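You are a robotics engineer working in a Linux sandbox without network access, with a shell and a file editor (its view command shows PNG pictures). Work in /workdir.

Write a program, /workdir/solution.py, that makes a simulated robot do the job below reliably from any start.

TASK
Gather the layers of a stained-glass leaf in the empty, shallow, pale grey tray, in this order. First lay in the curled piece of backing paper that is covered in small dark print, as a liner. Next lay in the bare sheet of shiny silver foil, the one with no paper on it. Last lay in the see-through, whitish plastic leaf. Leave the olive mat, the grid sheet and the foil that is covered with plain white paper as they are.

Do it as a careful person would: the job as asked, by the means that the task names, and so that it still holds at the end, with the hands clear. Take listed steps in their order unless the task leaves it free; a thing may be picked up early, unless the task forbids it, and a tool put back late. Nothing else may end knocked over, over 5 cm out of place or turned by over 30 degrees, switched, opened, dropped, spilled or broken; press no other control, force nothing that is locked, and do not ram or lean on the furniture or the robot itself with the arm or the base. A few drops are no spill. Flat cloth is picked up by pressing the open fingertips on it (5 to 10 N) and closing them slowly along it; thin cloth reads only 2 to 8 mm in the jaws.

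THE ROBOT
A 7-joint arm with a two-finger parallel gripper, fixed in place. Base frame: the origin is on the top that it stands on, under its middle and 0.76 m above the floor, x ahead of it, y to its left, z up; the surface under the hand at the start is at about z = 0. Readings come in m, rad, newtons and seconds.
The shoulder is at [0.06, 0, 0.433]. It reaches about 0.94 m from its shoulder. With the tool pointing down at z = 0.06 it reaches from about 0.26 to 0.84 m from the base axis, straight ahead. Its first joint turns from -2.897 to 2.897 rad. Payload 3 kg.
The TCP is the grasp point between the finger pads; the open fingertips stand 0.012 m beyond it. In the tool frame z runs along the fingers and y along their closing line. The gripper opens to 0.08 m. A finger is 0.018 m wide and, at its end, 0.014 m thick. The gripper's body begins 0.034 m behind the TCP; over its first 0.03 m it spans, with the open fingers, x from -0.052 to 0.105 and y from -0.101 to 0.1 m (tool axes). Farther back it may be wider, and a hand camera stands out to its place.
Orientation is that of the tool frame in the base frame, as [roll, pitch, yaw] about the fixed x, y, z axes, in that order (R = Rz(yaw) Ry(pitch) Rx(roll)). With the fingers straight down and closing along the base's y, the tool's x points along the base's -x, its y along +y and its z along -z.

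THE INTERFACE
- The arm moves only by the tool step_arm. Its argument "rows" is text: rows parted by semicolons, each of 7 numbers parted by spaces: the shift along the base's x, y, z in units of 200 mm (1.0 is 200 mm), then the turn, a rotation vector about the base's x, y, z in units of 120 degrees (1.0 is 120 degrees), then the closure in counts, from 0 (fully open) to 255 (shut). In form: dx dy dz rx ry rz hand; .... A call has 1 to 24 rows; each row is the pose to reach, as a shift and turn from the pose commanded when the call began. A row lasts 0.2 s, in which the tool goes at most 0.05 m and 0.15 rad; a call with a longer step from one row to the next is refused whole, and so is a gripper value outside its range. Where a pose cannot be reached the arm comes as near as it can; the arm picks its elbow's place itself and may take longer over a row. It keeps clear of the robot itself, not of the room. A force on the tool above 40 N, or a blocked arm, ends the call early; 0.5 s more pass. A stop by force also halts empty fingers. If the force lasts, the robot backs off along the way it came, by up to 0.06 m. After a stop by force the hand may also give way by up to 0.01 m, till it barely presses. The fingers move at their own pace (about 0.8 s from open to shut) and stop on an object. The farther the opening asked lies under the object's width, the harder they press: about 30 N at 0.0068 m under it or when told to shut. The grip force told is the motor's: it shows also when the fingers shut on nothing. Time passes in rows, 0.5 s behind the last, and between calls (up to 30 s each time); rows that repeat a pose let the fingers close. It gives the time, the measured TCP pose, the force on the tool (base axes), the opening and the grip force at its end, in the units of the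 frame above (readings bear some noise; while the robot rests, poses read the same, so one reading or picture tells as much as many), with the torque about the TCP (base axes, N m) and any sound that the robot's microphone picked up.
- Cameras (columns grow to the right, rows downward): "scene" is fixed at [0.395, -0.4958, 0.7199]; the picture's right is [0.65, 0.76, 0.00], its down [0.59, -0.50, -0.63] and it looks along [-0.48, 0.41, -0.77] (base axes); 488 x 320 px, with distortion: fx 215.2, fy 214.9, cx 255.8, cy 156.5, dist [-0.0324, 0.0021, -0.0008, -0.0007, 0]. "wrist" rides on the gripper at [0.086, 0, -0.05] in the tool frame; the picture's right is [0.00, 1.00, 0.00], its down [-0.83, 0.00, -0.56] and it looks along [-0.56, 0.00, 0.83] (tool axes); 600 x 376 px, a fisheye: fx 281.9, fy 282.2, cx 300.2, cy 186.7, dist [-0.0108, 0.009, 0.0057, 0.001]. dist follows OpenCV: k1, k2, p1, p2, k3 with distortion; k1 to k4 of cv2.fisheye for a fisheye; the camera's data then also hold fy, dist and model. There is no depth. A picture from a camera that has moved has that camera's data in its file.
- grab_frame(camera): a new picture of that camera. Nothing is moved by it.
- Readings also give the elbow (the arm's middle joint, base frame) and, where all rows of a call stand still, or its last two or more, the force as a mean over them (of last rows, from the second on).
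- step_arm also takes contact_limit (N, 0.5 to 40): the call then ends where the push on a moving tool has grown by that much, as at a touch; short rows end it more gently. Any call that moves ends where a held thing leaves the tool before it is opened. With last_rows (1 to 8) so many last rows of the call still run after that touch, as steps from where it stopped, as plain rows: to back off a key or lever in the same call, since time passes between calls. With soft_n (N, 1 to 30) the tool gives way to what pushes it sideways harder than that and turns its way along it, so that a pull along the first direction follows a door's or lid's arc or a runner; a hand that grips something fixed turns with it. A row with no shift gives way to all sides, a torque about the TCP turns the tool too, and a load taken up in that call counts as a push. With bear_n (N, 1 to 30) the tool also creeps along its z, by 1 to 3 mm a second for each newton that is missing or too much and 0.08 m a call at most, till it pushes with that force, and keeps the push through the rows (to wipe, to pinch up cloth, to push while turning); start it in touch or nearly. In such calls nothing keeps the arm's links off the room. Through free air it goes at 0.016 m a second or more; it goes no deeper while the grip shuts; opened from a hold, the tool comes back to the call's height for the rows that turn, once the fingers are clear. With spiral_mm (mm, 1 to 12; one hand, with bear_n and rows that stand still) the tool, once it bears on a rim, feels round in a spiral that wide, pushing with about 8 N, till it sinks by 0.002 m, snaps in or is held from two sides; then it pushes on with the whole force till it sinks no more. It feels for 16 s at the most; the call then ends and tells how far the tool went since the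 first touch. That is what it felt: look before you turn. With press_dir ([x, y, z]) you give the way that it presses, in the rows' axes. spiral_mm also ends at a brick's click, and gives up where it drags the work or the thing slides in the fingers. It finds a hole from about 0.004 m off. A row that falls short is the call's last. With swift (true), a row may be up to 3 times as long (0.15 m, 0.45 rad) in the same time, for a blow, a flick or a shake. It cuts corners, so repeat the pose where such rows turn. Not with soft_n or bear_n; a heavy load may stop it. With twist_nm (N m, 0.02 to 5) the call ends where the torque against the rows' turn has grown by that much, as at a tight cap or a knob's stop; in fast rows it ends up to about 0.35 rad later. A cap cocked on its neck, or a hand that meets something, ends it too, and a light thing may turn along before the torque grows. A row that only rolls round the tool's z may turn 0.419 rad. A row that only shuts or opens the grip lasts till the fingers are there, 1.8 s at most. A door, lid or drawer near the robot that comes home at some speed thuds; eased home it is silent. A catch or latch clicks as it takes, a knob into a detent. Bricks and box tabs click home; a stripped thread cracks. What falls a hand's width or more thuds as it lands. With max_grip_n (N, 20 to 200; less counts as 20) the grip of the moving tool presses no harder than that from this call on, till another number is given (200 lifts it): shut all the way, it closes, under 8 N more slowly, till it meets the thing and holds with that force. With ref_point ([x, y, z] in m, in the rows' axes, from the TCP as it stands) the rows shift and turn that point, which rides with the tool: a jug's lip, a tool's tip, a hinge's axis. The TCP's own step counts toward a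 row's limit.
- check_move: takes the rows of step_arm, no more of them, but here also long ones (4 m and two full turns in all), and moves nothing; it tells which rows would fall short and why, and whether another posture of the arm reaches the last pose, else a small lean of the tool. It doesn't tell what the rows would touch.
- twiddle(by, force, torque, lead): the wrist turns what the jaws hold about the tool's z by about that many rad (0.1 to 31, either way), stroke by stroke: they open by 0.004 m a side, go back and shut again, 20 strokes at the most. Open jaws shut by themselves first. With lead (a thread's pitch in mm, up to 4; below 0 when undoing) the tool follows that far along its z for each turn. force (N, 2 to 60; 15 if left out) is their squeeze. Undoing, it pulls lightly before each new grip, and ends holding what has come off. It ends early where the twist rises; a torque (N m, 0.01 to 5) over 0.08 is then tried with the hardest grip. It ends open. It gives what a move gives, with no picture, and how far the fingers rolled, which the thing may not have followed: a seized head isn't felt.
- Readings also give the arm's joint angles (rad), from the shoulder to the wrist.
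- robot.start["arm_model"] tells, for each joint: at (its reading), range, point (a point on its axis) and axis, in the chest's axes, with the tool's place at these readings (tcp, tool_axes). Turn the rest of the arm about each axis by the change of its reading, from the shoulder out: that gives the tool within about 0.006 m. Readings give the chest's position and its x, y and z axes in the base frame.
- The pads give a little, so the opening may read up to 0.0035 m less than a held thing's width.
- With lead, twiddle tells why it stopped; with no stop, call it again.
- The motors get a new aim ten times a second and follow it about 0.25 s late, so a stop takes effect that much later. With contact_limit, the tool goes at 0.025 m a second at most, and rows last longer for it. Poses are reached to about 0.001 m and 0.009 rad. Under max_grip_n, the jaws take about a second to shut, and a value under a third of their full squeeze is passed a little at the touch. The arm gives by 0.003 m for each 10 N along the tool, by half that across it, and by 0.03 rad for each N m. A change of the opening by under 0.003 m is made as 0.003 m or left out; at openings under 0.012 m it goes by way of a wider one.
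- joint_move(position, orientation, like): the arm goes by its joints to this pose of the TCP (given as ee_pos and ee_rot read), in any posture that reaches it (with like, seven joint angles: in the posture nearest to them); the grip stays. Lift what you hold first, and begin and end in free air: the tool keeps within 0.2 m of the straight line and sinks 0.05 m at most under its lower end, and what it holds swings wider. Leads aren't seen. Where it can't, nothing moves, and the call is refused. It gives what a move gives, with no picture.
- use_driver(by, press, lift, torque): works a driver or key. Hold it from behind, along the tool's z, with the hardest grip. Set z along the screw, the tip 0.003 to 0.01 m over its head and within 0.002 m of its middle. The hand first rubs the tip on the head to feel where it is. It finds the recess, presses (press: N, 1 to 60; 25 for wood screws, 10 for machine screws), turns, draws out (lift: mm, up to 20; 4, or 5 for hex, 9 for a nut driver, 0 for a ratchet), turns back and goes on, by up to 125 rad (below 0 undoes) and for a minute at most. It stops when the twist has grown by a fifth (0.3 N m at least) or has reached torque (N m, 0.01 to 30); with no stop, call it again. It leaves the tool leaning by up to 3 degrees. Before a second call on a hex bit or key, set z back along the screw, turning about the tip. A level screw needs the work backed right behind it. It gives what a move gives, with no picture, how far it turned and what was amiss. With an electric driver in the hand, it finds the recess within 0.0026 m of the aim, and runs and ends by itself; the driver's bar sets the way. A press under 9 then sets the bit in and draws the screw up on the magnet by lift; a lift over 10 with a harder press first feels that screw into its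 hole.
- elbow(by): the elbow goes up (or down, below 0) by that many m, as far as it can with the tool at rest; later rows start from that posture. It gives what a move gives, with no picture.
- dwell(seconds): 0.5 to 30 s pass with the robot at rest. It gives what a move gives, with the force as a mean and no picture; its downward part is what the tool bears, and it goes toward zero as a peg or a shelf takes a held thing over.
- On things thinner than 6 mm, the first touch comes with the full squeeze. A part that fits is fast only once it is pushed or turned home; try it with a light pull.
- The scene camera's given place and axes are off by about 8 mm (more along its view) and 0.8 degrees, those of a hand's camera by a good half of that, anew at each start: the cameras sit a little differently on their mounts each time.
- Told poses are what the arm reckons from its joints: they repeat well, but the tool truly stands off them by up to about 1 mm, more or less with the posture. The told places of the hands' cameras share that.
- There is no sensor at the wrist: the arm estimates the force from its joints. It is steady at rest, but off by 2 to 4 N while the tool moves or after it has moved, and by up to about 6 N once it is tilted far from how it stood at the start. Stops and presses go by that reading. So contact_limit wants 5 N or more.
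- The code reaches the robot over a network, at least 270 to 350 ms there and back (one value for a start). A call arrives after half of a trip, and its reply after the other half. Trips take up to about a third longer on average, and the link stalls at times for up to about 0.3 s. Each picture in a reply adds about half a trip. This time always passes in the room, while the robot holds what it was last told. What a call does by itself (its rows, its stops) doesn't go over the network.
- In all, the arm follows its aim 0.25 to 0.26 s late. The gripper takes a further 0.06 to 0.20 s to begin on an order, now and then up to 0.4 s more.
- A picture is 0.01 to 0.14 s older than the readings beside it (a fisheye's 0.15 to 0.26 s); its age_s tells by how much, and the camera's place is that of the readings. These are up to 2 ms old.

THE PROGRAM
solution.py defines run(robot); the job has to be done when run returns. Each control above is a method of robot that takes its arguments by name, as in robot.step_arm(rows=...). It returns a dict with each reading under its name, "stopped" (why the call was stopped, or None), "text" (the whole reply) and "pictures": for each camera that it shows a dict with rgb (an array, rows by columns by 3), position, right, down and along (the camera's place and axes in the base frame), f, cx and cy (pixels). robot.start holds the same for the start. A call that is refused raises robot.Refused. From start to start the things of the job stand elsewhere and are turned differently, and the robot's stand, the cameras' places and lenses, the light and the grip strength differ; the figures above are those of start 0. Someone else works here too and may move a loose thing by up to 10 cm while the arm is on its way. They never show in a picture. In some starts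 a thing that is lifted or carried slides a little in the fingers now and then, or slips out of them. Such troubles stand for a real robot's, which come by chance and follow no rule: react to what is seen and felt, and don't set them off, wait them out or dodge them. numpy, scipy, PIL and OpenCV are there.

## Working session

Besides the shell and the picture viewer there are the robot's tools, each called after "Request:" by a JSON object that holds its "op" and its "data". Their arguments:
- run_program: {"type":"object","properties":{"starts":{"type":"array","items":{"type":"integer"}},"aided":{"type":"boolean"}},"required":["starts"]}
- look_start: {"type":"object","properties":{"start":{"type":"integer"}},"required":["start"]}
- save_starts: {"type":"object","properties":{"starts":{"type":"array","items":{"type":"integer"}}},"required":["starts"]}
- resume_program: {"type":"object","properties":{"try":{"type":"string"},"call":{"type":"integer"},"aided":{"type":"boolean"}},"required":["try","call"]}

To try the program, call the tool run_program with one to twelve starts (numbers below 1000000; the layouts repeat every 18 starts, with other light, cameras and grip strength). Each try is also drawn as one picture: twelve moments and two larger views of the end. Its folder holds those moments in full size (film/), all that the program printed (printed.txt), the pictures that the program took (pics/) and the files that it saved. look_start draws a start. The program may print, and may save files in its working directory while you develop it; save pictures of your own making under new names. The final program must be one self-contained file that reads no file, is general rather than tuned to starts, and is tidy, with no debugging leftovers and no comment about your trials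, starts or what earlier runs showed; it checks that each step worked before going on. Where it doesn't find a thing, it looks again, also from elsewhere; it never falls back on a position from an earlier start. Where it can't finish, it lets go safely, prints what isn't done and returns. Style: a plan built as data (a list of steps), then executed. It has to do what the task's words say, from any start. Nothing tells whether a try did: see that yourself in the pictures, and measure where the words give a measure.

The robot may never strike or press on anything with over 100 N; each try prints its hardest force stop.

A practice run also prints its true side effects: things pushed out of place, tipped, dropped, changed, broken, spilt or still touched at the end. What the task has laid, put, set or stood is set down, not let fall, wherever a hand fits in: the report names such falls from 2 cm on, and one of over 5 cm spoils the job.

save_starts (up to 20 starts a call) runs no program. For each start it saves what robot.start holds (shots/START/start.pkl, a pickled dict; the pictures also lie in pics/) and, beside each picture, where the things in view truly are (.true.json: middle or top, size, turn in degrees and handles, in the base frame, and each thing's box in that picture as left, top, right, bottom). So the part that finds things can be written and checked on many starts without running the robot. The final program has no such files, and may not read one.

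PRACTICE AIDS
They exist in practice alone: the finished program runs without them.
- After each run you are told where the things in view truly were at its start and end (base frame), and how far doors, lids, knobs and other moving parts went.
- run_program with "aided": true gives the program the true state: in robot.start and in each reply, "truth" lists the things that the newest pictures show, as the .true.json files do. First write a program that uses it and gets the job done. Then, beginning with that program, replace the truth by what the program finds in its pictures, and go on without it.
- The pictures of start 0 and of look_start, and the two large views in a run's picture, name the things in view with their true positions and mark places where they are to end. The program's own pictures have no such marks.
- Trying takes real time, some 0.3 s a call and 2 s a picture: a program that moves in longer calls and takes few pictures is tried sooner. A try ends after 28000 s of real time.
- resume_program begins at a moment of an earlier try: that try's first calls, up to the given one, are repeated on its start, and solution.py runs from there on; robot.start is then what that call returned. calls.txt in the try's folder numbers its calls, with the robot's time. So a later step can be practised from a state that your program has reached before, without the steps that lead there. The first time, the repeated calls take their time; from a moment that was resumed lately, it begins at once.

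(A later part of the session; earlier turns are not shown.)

```bash
cd /workdir; ls runs/046_start465 runs/046_start215; cat runs/046_start215/log.txt | cut -c1-220 | head -150
```

```text
runs/046_start215:
calls.txt
film
film.png
log.txt
pics
printed.txt
q.txt
solution.py
x01_look_tray.pkl
x01_look_tray.png
x02_look_tray.pkl
x02_look_tray.png
x03_look_tray.pkl
x03_look_tray.png
x04_look_tray.pkl
x04_look_tray.png
x05_find_paper.pkl
x05_find_paper.png
x06_find_paper.pkl
x06_find_paper.png
x07_pick_paper.pkl
x07_pick_paper.png
x08_carry_paper.pkl
x08_carry_paper.png
x09_lay_paper.pkl
x09_lay_paper.png
x10_see_paper.pkl
x10_see_paper.png
x11_find_foil.pkl
x11_find_foil.png
x12_find_foil.pkl
x12_find_foil.png
x13_pick_foil.pkl
x13_pick_foil.png
x14_carry_foil.pkl
x14_carry_foil.png
x15_carry_foil.pkl
x15_carry_foil.png
x16_carry_foil.pkl
x16_carry_foil.png
x17_carry_foil.pkl
x17_carry_foil.png
x18_carry_foil.pkl
x18_carry_foil.png
x19_carry_foil.pkl
x19_carry_foil.png
x20_carry_foil.pkl
x20_carry_foil.png
x21_carry_foil.pkl
x21_carry_foil.png
x22_carry_foil.pkl
x22_carry_foil.png
x23_carry_foil.pkl
x23_carry_foil.png
x24_carry_foil.pkl
x24_carry_foil.png
x25_carry_foil.pkl
x25_carry_foil.png
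x26_carry_foil.pkl
x26_carry_foil.png
x27_carry_foil.pkl
x27_carry_foil.png
x28_carry_foil.pkl
x28_carry_foil.png
x29_carry_foil.pkl
x29_carry_foil.png
x30_lay_foil.pkl
x30_lay_foil.png
x31_see_foil.pkl
x31_see_foil.png
x32_find_leaf.pkl
x32_find_leaf.png
x33_find_leaf.pkl
x33_find_leaf.png
x34_pick_leaf.pkl
x34_pick_leaf.png
x35_carry_leaf.pkl
x35_carry_leaf.png
x36_lay_leaf.pkl
x36_lay_leaf.png
x37_see_leaf.pkl
x37_see_leaf.png

runs/046_start465:
calls.txt
film
film.png
log.txt
pics
printed.txt
q.txt
solution.py
x01_look_tray.pkl
x01_look_tray.png
x02_look_tray.pkl
x02_look_tray.png
x03_look_tray.pkl
x03_look_tray.png
x04_look_tray.pkl
x04_look_tray.png
x05_find_paper.pkl
x05_find_paper.png
x06_find_paper.pkl
x06_find_paper.png
x07_pick_paper.pkl
x07_pick_paper.png
x08_carry_paper.pkl
x08_carry_paper.png
x09_lay_paper.pkl
x09_lay_paper.png
x10_see_paper.pkl
x10_see_paper.png
x11_find_foil.pkl
x11_find_foil.png
x12_find_foil.pkl
x12_find_foil.png
x13_pick_foil.pkl
x13_pick_foil.png
x14_carry_foil.pkl
x14_carry_foil.png
x15_lay_foil.pkl
x15_lay_foil.png
x16_see_foil.pkl
x16_see_foil.png
x17_find_leaf.pkl
x17_find_leaf.png
x18_find_leaf.pkl
x18_find_leaf.png
x19_pick_leaf.pkl
x19_pick_leaf.png
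x20_carry_leaf.pkl
x20_carry_leaf.png
x21_lay_leaf.pkl
x21_lay_leaf.png
x22_lay_leaf.pkl
x22_lay_leaf.png
x23_carry_leaf.pkl
x23_carry_leaf.png
x24_see_leaf.pkl
x24_see_leaf.png
== bring the elbow up
== look over the table
  #4 pic x01_look_tray p[200, 420, 270] w80.0
  #7 pic x02_look_tray p[360, 220, 270] w80.0
  #10 pic x03_look_tray p[420, 100, 270] w80.0
  #13 pic x04_look_tray p[450, 150, 270] w80.0
== find the tray
    find_tray [242, 522] a91 r2.23 | tray[243, 524] -89.0
    find_tray [243, 522] a91 r1.45 | tray[243, 524] -89.0
    find_tray [243, 522] a91 r0.88 | tray[243, 524] -89.0
    find_tray [237, 499] a2 r0.70 | tray[243, 524] -89.0
== find the printed paper
  check every row is in reach
  joint_move None [0.3603, 0.3004, 0.3001] [0.792, -0.15, -0.007, 2.625, -0.005, 0.668, -0.782]
    find_paper [-1, 623] a19 r0.00 | print c[298,115,4] top11 o0.77 [[289,68,10],[357,69,1],[356,163,0],[287,162,10]]
    find_paper [320, 116] a1 r2.02 | print c[298,115,4] top11 o0.77 [[289,68,10],[357,69,1],[356,163,0],[287,162,10]]
    find_paper [321, 115] a0 r1.94 | print c[298,115,4] top11 o0.77 [[289,68,10],[357,69,1],[356,163,0],[287,162,10]]
    find_paper [385, 247] a36 r0.00 | print c[298,115,4] top11 o0.77 [[289,68,10],[357,69,1],[356,163,0],[287,162,10]]
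  #20 pic x05_find_paper p[320, 106, 180] w80.0
    find_paper [320, 116] a0 r2.01 | print c[298,115,4] top11 o0.77 [[289,68,10],[357,69,1],[356,163,0],[287,162,10]]
  #23 pic x06_find_paper p[320, 105, 130] w80.0
    find_paper [321, 116] a0 r1.98 | print c[298,115,4] top11 o0.77 [[289,68,10],[357,69,1],[356,163,0],[287,162,10]]
== bring the paper within reach
  check every row is in reach
== pick up the paper
  #25 t49 p[274.7,86.7,59.9] y90 r-0.2 F[0.1,-1.0,-0.7] w54.4 g0.2   print c[298,115,4] top11 o0.77 [[289,68,10],[357,69,1],[356,163,0],[287,162,10]]
  #26 t52 p[274.7,86.6,19.3] y90 r-0.0 F[0.5,-0.7,0.0] w54.4 g0.0 contact_limit   print c[298,115,4] top11 o0.77 [[289,68,10],[357,69,1],[356,163,1],[287,162,10]]
  #27 t57 p[274.6,86.8,19.0] y90 r-0.0 F[0.5,-0.7,-0.1] w6.1 g0.0   print c[313,116,6] top24 o0.79 [[278,68,8],[376,72,1],[373,166,1],[305,153,5]]
  #28 t58 p[274.3,86.5,31.7] y90 r-0.0 F[0.7,0.2,-1.6] w6.1 g0.3   print c[313,116,16] top37 o0.78 [[278,68,20],[375,71,2],[371,165,1],[305,153,18]]
  #31 pic x07_pick_paper p[294, 87, 105] w6.1
    find_paper [322, 209] a75 r0.00 | print c[333,116,88] top110 o0.76 [[298,68,93],[394,71,74],[391,165,71],[325,153,91]]
== carry the paper to the tray
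  #35 pic x08_carry_paper p[275, 478, 106] w6.1
    find_tray [242, 523] a90 r1.24 | tray[243, 524] -89.0
== lay the paper in
  #37 t74 p[273.8,478.5,30.4] y180 r+0.2 F[-0.2,0.4,-0.3] w6.1 g0.3 contact_limit   print c[245,517,15] top35 o0.78 [[291,482,19],[290,579,5],[196,577,4],[207,509,15]]
  #38 t75 p[274.0,478.3,30.2] y180 r+0.2 F[-0.3,-0.4,-0.4] w6.1 g0.0   print c[245,517,15] top35 o0.78 [[292,482,19],[290,579,4],[196,577,4],[207,509,14]]
  #39 pic x09_lay_paper p[274, 478, 30] w6.1
    find_tray [241, 524] a-1 r0.77 | tray[243, 524] -89.0
  #40 t78 p[274.0,478.3,30.2] y180 r+0.2 F[-0.3,-0.3,-0.4] w6.1 g0.1   print c[245,517,15] top35 o0.78 [[292,482,19],[290,579,4],[196,577,4],[207,509,14]]
  #41 t79 p[274.1,477.9,20.9] y180 r+0.3 F[0.4,-0.4,0.4] w6.1 g0.2 contact_limit   print c[245,517,9] top26 o0.78 [[292,481,10],[290,579,4],[196,577,4],[206,508,7]]
  #42 t83 p[274.2,478.7,20.8] y180 r+0.3 F[0.3,-1.4,-0.2] w42.9 g0.0   print c[243,512,7] top21 o0.78 [[290,483,4],[289,574,4],[195,571,4],[200,502,4]]
== see the paper lie in the tray
  #43 t84 p[273.9,478.6,34.3] y180 r+0.2 F[1.2,0.2,-1.4] w42.9 g0.0   print c[243,512,7] top21 o0.78 [[290,483,4],[289,574,4],[195,571,4],[200,502,4]]
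  #44 t86 p[273.9,478.4,69.6] y180 r-0.3 F[0.0,0.0,-3.3] w42.9 g0.1   print c[243,512,7] top21 o0.78 [[290,483,4],[289,574,4],[195,571,4],[200,502,4]]
    find_tray [242, 522] a91 r2.23 | tray[243, 524] -89.0
    find_tray [243, 522] a91 r1.45 | tray[243, 524] -89.0
    find_tray [243, 522] a91 r0.88 | tray[243, 524] -89.0
    find_tray [237, 499] a2 r0.70 | tray[243, 524] -89.0
  #48 pic x10_see_paper p[243, 512, 170] w79.8
    find_tray [243, 523] a91 r1.84 | tray[243, 524] -89.0
    find_paper [242, 539] a91 r1.46 | print c[243,512,7] top21 o0.78 [[290,483,4],[289,574,4],[195,571,4],[200,502,4]]
== find the bare foil
  check every row is in reach
  joint_move None [0.3599, 0.2995, 0.2999] [0.766, -0.152, 0.019, 2.627, 0.009, 0.667, -0.794]
    find_foil [463, 579] a5 r0.44 | flat  c[580,50,0] top0 o1.0 [[514,-5,0],[653,5,0],[646,105,0],[507,95,0]]
    find_foil [304, 124] a91 r0.43 | flat  c[580,50,0] top0 o1.0 [[514,-5,0],[653,5,0],[646,105,0],[507,95,0]]
    find_foil [579, 51] a5 r1.51 | flat  c[580,50,0] top0 o1.0 [[514,-5,0],[653,5,0],[646,105,0],[507,95,0]]
    find_foil [580, 51] a4 r2.02 | flat  c[580,50,0] top0 o1.0 [[514,-5,0],[653,5,0],[646,105,0],[507,95,0]]
  #55 pic x11_find_foil p[580, 42, 171] w79.8
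    find_foil [580, 51] a4 r2.09 | flat  c[580,50,0] top0 o1.0 [[514,-5,0],[653,5,0],[646,105,0],[507,95,0]]
  #58 pic x12_find_foil p[580, 42, 171] w79.8
    find_foil [580, 51] a4 r2.13 | flat  c[580,50,0] top0 o1.0 [[514,-5,0],[653,5,0],[646,105,0],[507,95,0]]
== pick up the foil
  #59 t123 p[580.6,51.6,60.6] y94 r+0.0 F[-0.5,1.2,-0.5] w65.8 g0.0   flat  c[580,50,0] top0 o1.0 [[514,-5,0],[653,5,0],[646,105,0],[507,95,0]]
  #60 t126 p[580.5,51.3,14.6] y94 r+0.0 F[0.1,0.3,-1.0] w65.8 g0.1 contact_limit   flat  c[580,50,0] top0 o1.0 [[514,-5,0],[653,5,0],[646,105,0],[507,95,0]]
  #61 t127 p[580.4,51.5,13.3] y94 r+0.0 F[0.4,0.2,1.4] w65.8 g0.3   flat  c[580,50,0] top0 o1.0 [[514,-5,0],[653,5,0],[647,105,0],[507,95,0]]
  #62 t128 p[580.6,51.5,13.2] y94 r+0.0 F[-0.4,0.1,3.7] w65.8 g0.0   flat  c[580,50,0] top0 o1.0 [[514,-5,0],[654,5,0],[647,105,0],[507,95,0]]
  #63 t132 p[580.8,51.7,13.3] y94 r-0.1 F[-0.4,0.5,5.6] w1.8 g39.5   flat  c[578,52,7] top27 o0.66 [[539,-1,4],[629,27,20],[588,110,0],[533,91,8]]
  #64 t134 p[579.7,51.6,26.0] y94 r-0.1 F[0.2,-0.1,-2.6] w1.8 g39.9   flat  c[577,52,15] top40 o0.66 [[540,-1,0],[633,27,17],[587,110,11],[531,91,12]]
  #67 pic x13_pick_foil p[580, 52, 100] w1.8
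    find_foil [635, 190] a1 r0.00 | flat  c[578,52,89] top114 o0.64 [[542,-1,69],[633,27,92],[587,110,85],[531,91,84]]
== carry the foil to the tray
  #71 pic x14_carry_foil p[242, 549, 100] w1.8
    find_tray [244, 540] a91 r0.85 | tray[243, 524] -89.0
  #75 pic x15_carry_foil p[243, 513, 170] w1.8
    find_tray [242, 525] a91 r1.06 | tray[243, 524] -89.0
  #79 pic x16_carry_foil p[241, 551, 100] w1.8
    find_tray [244, 543] a91 r0.87 | tray[243, 524] -89.0
  #83 pic x17_carry_foil p[242, 515, 170] w1.8
    find_tray [242, 525] a91 r1.09 | tray[243, 524] -89.0
  #87 pic x18_carry_foil p[242, 551, 101] w1.8
    find_tray [244, 542] a91 r0.84 | tray[243, 524] -89.0
  #91 pic x19_carry_foil p[242, 515, 170] w1.8
    find_tray [242, 525] a92 r1.04 | tray[243, 524] -89.0
  #95 pic x20_carry_foil p[241, 551, 100] w1.8
    find_tray [244, 540] a91 r0.85 | tray[243, 524] -89.0
  #99 pic x21_carry_foil p[243, 515, 170] w1.8
    find_tray [242, 525] a91 r1.07 | tray[243, 524] -89.0
!! SETBACK Setback('the tray does not stay in sight')
  #102 pic x22_carry_foil p[243, 515, 170] w1.8
    find_foil [282, -225] a90 r0.00 | flat  c[240,516,159] top184 o0.64 [[202,466,139],[295,487,161],[254,573,155],[196,557,154]]
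== carry the foil to the tray
  #106 pic x23_carry_foil p[242, 551, 100] w1.8
    find_tray [244, 542] a91 r0.87 | tray[243, 524] -89.0
  #110 pic x24_carry_foil p[242, 515, 170] w1.8
    find_tray [242, 525] a92 r1.08 | tray[243, 524] -89.0
  #114 pic x25_carry_foil p[240, 551, 100] w1.8
    find_tray [244, 541] a91 r0.86 | tray[243, 524] -89.0
  #118 pic x26_carry_foil p[243, 515, 171] w1.8
    find_tray [242, 525] a91 r1.04 | tray[243, 524] -89.0
  #122 pic x27_carry_foil p[242, 550, 100] w1.8
    find_tray [244, 540] a91 r0.87 | tray[243, 524] -89.0
  #126 pic x28_carry_foil p[243, 515, 170] w1.8
    find_tray [242, 525] a91 r1.04 | tray[243, 524] -89.0
  #130 pic x29_carry_foil p[241, 551, 100] w1.8
    find_tray [244, 526] a91 r0.85 | tray[243, 524] -89.0
== lay the foil in
  #132 t220 p[243.5,551.9,50.2] y91 r-0.1 F[0.3,-0.4,-1.3] w1.8 g40.0 contact_limit   flat  c[241,553,39] top64 o0.63 [[203,502,20],[296,525,40],[253,610,35],[196,594,34]]
  #133 t220 p[243.4,551.9,50.2] y91 r-0.1 F[0.3,-0.4,-1.2] w1.8 g39.7   flat  c[241,553,39] top64 o0.63 [[203,502,20],[296,525,40],[253,610,35],[196,594,34]]
  #134 pic x30_lay_foil p[243, 552, 50] w1.8
    find_tray [240, 522] a90 r0.79 | tray[243, 524] -89.0
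  #135 t223 p[243.4,551.9,50.2] y91 r-0.1 F[0.2,-0.4,-1.1] w1.8 g39.7   flat  c[241,553,39] top64 o0.63 [[203,502,20],[296,525,40],[253,610,35],[196,594,34]]
  #136 t225 p[243.7,552.1,20.7] y91 r-0.1 F[0.8,0.4,-0.2] w1.8 g39.5 contact_limit   flat  c[241,553,12] top35 o0.63 [[200,502,7],[296,525,13],[253,611,5],[197,594,7]]
  #137 t226 p[243.6,551.9,18.2] y91 r-0.1 F[0.0,-0.2,-0.1] w1.8 g40.1   flat  c[241,553,11] top32 o0.64 [[200,502,6],[296,524,12],[254,610,4],[198,594,11]]
  #138 t233 p[243.5,551.9,18.3] y91 r-0.1 F[0.0,-0.1,-0.3] w12.5 g0.0   flat  c[241,553,11] top32 o0.72 [[196,503,7],[296,521,16],[262,610,9],[195,595,10]]
== smooth the foil out
  #139 t235 p[244.4,553.3,17.3] y91 r-0.0 F[-1.3,-3.0,10.6] w12.5 g0.1 bear_n   flat  c[241,555,11] top30 o0.69 [[197,504,8],[295,524,20],[262,612,8],[195,596,12]]
  #140 t237 p[245.0,553.5,17.3] y91 r-0.0 F[0.7,-1.5,9.2] w29.3 g0.0 bear_n   flat  c[242,555,11] top30 o0.8 [[189,504,9],[306,525,17],[271,611,13],[188,596,12]]
  #141 t239 p[244.9,553.6,17.3] y91 r+0.0 F[0.5,-1.0,8.1] w49.6 g0.1 bear_n   flat  c[239,553,12] top29 o0.85 [[181,504,10],[309,528,22],[277,602,24],[184,596,20]]
== see the foil lie in the tray
  #142 t240 p[243.4,551.5,24.9] y91 r+0.0 F[1.5,-0.6,-2.5] w50.2 g0.1   flat  c[237,552,11] top31 o0.91 [[180,501,8],[306,523,19],[273,607,17],[180,595,17]]
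  #143 t242 p[243.4,550.9,70.0] y91 r-0.1 F[0.0,0.1,-1.7] w50.2 g0.0   flat  c[237,552,11] top31 o0.91 [[180,501,8],[306,523,19],[273,607,17],[180,595,18]]
    find_tray [242, 522] a91 r2.23 | tray[243, 524] -89.0
    find_tray [243, 522] a91 r1.45 | tray[243, 524] -89.0
    find_tray [243, 522] a91 r0.88 | tray[243, 524] -89.0
    find_tray [237, 499] a2 r0.70 | tray[243, 524] -89.0
  #147 pic x31_see_foil p[242, 512, 170] w80.0
    find_tray [243, 522] a91 r1.69 | tray[243, 524] -89.0
    find_foil_in_tray [237, 546] a181 r2.72 | flat  c[237,552,11] top31 o0.91 [[180,501,8],[306,523,19],[273,607,17],[180,595,18]]
== find the plastic leaf
    find_leaf [136, 352] a0 r2.22 | aceta c[135,352,0] top0 o1.0 [[101,343,0],[145,317,0],[164,360,0],[127,386,0]]
    find_leaf [136, 351] a0 r2.16 | aceta c[135,352,0] top0 o1.0 [[101,343,0],[145,317,0],[164,360,0],[127,386,0]]
    find_leaf [135, 350] a0 r2.12 | aceta c[135,352,0] top0 o1.0 [[101,343,0],[145,317,0],[164,360,0],[127,386,0]]
    find_leaf [469, -82] a0 r0.14 | aceta c[135,352,0] top0 o1.0 [[101,343,0],[145,317,0],[164,360,0],[127,386,0]]
  #150 pic x32_find_leaf p[136, 342, 170] w80.0
    find_leaf [135, 352] a0 r2.22 | aceta c[135,352,0] top0 o1.0 [[101,343,0],[145,317,0],[164,360,0],[127,386,0]]
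  #153 pic x33_find_leaf p[135, 342, 110] w80.0
    find_leaf [135, 351] a0 r2.22 | aceta c[135,352,0] top0 o1.0 [[101,343,0],[145,317,0],[164,360,0],[127,386,0]]
== draw the leaf clear of the tray
== pick up the leaf
  check every row is in reach
  #155 t262 p[141.5,352.8,59.5] y105 r+0.8 F[0.6,-0.3,-0.7] w53.9 g0.1   aceta c[135,352,0] top0 o1.0 [[101,343,0],[145,317,0],[164,360,0],[127,386,0]]
  #156 t264 p[142.5,352.9,15.4] y105 r+0.8 F[-0.7,-0.1,0.2] w53.9 g0.1 contact_limit   aceta c[135,352,0] top0 o1.0 [[101,343,0],[145,317,0],[164,360,0],[127,386,0]]
  #157 t266 p[142.2,353.8,12.8] y105 r+0.8 F[0.3,-0.8,-0.9] w53.9 g0.1 bear_n  STOP stopped in row 5: the force on the tool passed its limit at 40 N (the readings are from after the stop); the c aceta c[135,352,0] top0 o
  #158 t268 p[152.9,355.6,13.8] y105 r+1.2 F[1.0,0.1,1.6] w23.7 g2.0 bear_n  STOP stopped in row 5: the held thing left the tool; the commanded pose is now the measured one aceta c[152,356,8] top20 o0.83 [[124,348,0],[16
  #159 t270 p[152.9,356.1,13.3] y105 r+0.8 F[1.5,-0.7,8.5] w23.8 g2.6 bear_n   aceta c[152,356,8] top19 o0.84 [[124,349,0],[166,325,9],[162,360,1],[148,389,10]]
  #160 t272 p[153.4,356.2,22.2] y105 r+0.6 F[1.0,-0.1,-1.7] w23.4 g0.3   aceta c[151,356,16] top28 o0.77 [[127,350,0],[163,323,19],[163,360,10],[144,389,21]]
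  #161 t273 p[153.4,355.2,64.9] y105 r+0.0 F[1.7,0.9,-2.4] w23.4 g0.9   aceta c[151,355,58] top71 o0.7 [[135,352,34],[161,322,62],[163,359,53],[142,388,65]]
  #162 t274 p[153.5,355.5,64.9] y105 r+0.0 F[1.7,0.9,-2.3] w23.4 g0.8   aceta c[151,356,58] top71 o0.7 [[135,352,34],[161,322,62],[163,360,53],[142,388,65]]
```

```bash
cd /workdir; ls runs/046_start465/film; cat dev/mont.py; cat dev/spy.py
```

```text
00_0s.png
01_15s.png
02_43s.png
03_56s.png
04_74s.png
05_98s.png
06_130s.png
07_147s.png
08_165s.png
09_184s.png
10_217s.png
11_240s.png
import sys,cv2,numpy as np,glob
out=sys.argv[1]; cols=int(sys.argv[2]); sc=float(sys.argv[3]); fs=sys.argv[4:]
ims=[]
for f in fs:
    im=cv2.imread(f); 
    if im.shape[:2]!=(376,600): im=cv2.resize(im,(600,376),interpolation=cv2.INTER_CUBIC)
    im=cv2.resize(im,None,fx=sc,fy=sc,interpolation=cv2.INTER_CUBIC if sc>1 else cv2.INTER_AREA)
    cv2.putText(im,f.split('/')[-1][:-4],(5,15),0,0.5,(0,255,255),1); ims.append(im)
while len(ims)%cols: ims.append(np.zeros_like(ims[0]))
cv2.imwrite(out,np.vstack([np.hstack(ims[i:i+cols]) for i in range(0,len(ims),cols)]))


# ================= development wrapper (never part of the final file)
import pickle as _pk, sys as _sys
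_log = open('log.txt', 'w'); _q = open('q.txt', 'w')
_first = {}
def _say(*x): print(*x, file=_log, flush=True)
class _Spy:
    def __init__(s, r): s.r, s.start, s.Refused, s.truth, s.n, s.last, s.tag, s.calls = r, r.start, r.Refused, {}, 0, r.start, '', 0; s.note(r.start)
    def note(s, rep):
        for t in rep.get('truth') or []:
            s.truth[t['name']] = t
            if t['name'] in ('pen pot', 'bead jar', 'lid', 'glue bottle', 'alcohol spray bottle', 'bone folder', 'marker tray'):
                f = _first.setdefault(t['name'], [np.array(t['centre']), 0])
                d = np.linalg.norm(t['centre']-f[0])
                if abs(d-f[1]) > 0.0015: f[1] = d; _say('  MOVED', t['name'], round(d*1e3), 'call', s.calls, s.tag)
    def st(s, key):
        ts = [t for n, t in s.truth.items() if key in n]
        if not ts: return ''
        t = ts[0]
        if key == 'marker tray': return f"tray{[round(v*1e3) for v in t['centre'][:2]]} {t['yaw']}"
        return f"{key[:5]} c{[round(v*1e3) for v in t['centre']]} top{round(t.get('top_z',0)*1e3)} o{t.get('lies_open')} ".replace(', ', ',')+str([[round(v*1e3) for v in c] for c in t.get('own_corners', [])]).replace(' ', '')
    def key(s): return 'printed' if 'paper' in s.tag else 'flat foil' if 'foil' in s.tag else 'acetate' if 'leaf' in s.tag else 'marker tray'
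    def check_move(s, **kw):
        s.calls += 1; rep = s.r.check_move(**kw); _say('  check', rep['text'][:200]); return rep
    def joint_move(s, **kw):
        s.calls += 1; r = s.last = s.r.joint_move(**kw); s.note(r); _say('  joint_move', r['stopped'], r['ee_pos'], r['joint angles']); return r
    def step_arm(s, **kw):
        s.calls += 1; r = s.last = s.r.step_arm(**kw); s.note(r)
        print(s.calls, s.tag, [round(v*1e3) for v in r['ee_pos']], round(Rotation.from_euler('xyz', r['ee_rot']).as_euler('ZXY', degrees=True)[0]), np.round(r['joint angles'],2).tolist(), np.round(r['elbow'],2).tolist(), file=_q, flush=True)
        R = Rotation.from_euler('xyz', r['ee_rot']); y = R.as_euler('ZXY', degrees=True)
        if r['ee_pos'][2] < 0.08 or r['stopped'] or 'out of reach' in r['text']:
            _say(f"  #{s.calls} t{r['clock']:.0f} p{[round(v*1e3,1) for v in r['ee_pos']]} y{y[0]:.0f} r{y[1]:+.1f} F{r['wrist_force']} w{r['gripper_width']*1e3:.1f} g{r['gripper_force']}".replace(', ', ','), *[k for k in kw if k != 'rows'], 'SHORT' if 'out of reach' in r['text'] else '', ('STOP '+r['stopped'][:110]) if r['stopped'] else '', s.st(s.key()) if r['ee_pos'][2] < 0.08 else '')
        return r
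    def grab_frame(s, **kw):
        s.calls += 1; rep = s.r.grab_frame(**kw); s.note(rep); s.n += 1
        pic = rep['pictures'][kw['camera']]; name = f"x{s.n:02d}_{s.tag}"
        cv2.imwrite(name+'.png', pic['rgb'][..., ::-1])
        _pk.dump({'pic': pic, 'truth': rep.get('truth'), 'ee_pos': s.last['ee_pos'], 'ee_rot': s.last['ee_rot'], 'mount': s.bench.mount.copy()}, open(name+'.pkl', 'wb'))
        _say(f"  #{s.calls} pic {name} p{[round(v*1e3) for v in s.last['ee_pos']]} w{s.last['gripper_width']*1e3:.1f}")
        return rep
def _watch(name, spy, key):
    f = globals()[name]
    def g(*a):
        p = f(*a); _say(f"    {name} {np.round(p.centre*1e3).astype(int).tolist()} a{p.angle:.0f} r{p.rating:.2f} |", spy.st(key)); return p
    globals()[name] = g; return g
_run, _build = run, build_plan
def variant(robot, n): return int(round(abs(robot.start['ee_pos'][0])*1e4+abs(robot.start['ee_pos'][1])*1e4+robot.start['pictures']['wrist']['f']*1e3)) % n
def tweak(robot, spy): pass
def run(robot):
    global build_plan
    spy = _Spy(robot)
    Paper.find = staticmethod(_watch('find_paper', spy, 'printed')); Foil.find = staticmethod(_watch('find_foil', spy, 'flat foil'))
    for n, k in (('find_leaf', 'acetate'), ('find_tray', 'marker tray'), ('find_foil_in_tray', 'flat foil'), ('find_leaf_in_tray', 'acetate')): _watch(n, spy, k)
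    def build(bench):
        spy.bench = bench; out = []
        for st in _build(bench):
            class A:
                def __init__(s, st): s.st = st
                def __eq__(s, o): return s.st.action == o
                def __call__(s):
                    w = s.st.words; spy.tag = w.split()[0]+'_'+next((k for k in ('paper', 'foil', 'leaf') if k in w), 'tray'); _say('==', w)
                    try: s.st.action()
                    except Exception as e: _say('!! SETBACK', repr(e)[:200]); raise
            out.append(Step(st.words, st.owner, A(st)))
        return out
    build_plan = build
    tweak(robot, spy)
    _run(spy)
    _say('END', *[spy.st(k) for k in ('marker tray', 'printed', 'flat foil', 'acetate')])
```

```bash
cd /workdir; python3 dev/mont.py /tmp/m.png 3 1.0 runs/046_start215/x14_carry_foil.png runs/046_start215/x15_carry_foil.png runs/046_start215/x37_see_leaf.png runs/046_start465/x14_carry_foil.png runs/046_start465/x16_see_foil.png runs/046_start465/x24_see_leaf.png runs/046_start478/x14_carry_foil.png $(ls runs/046_start478/x*see_foil.png) $(ls runs/046_start478/x*see_leaf.png)
```

```text
(no output)
```

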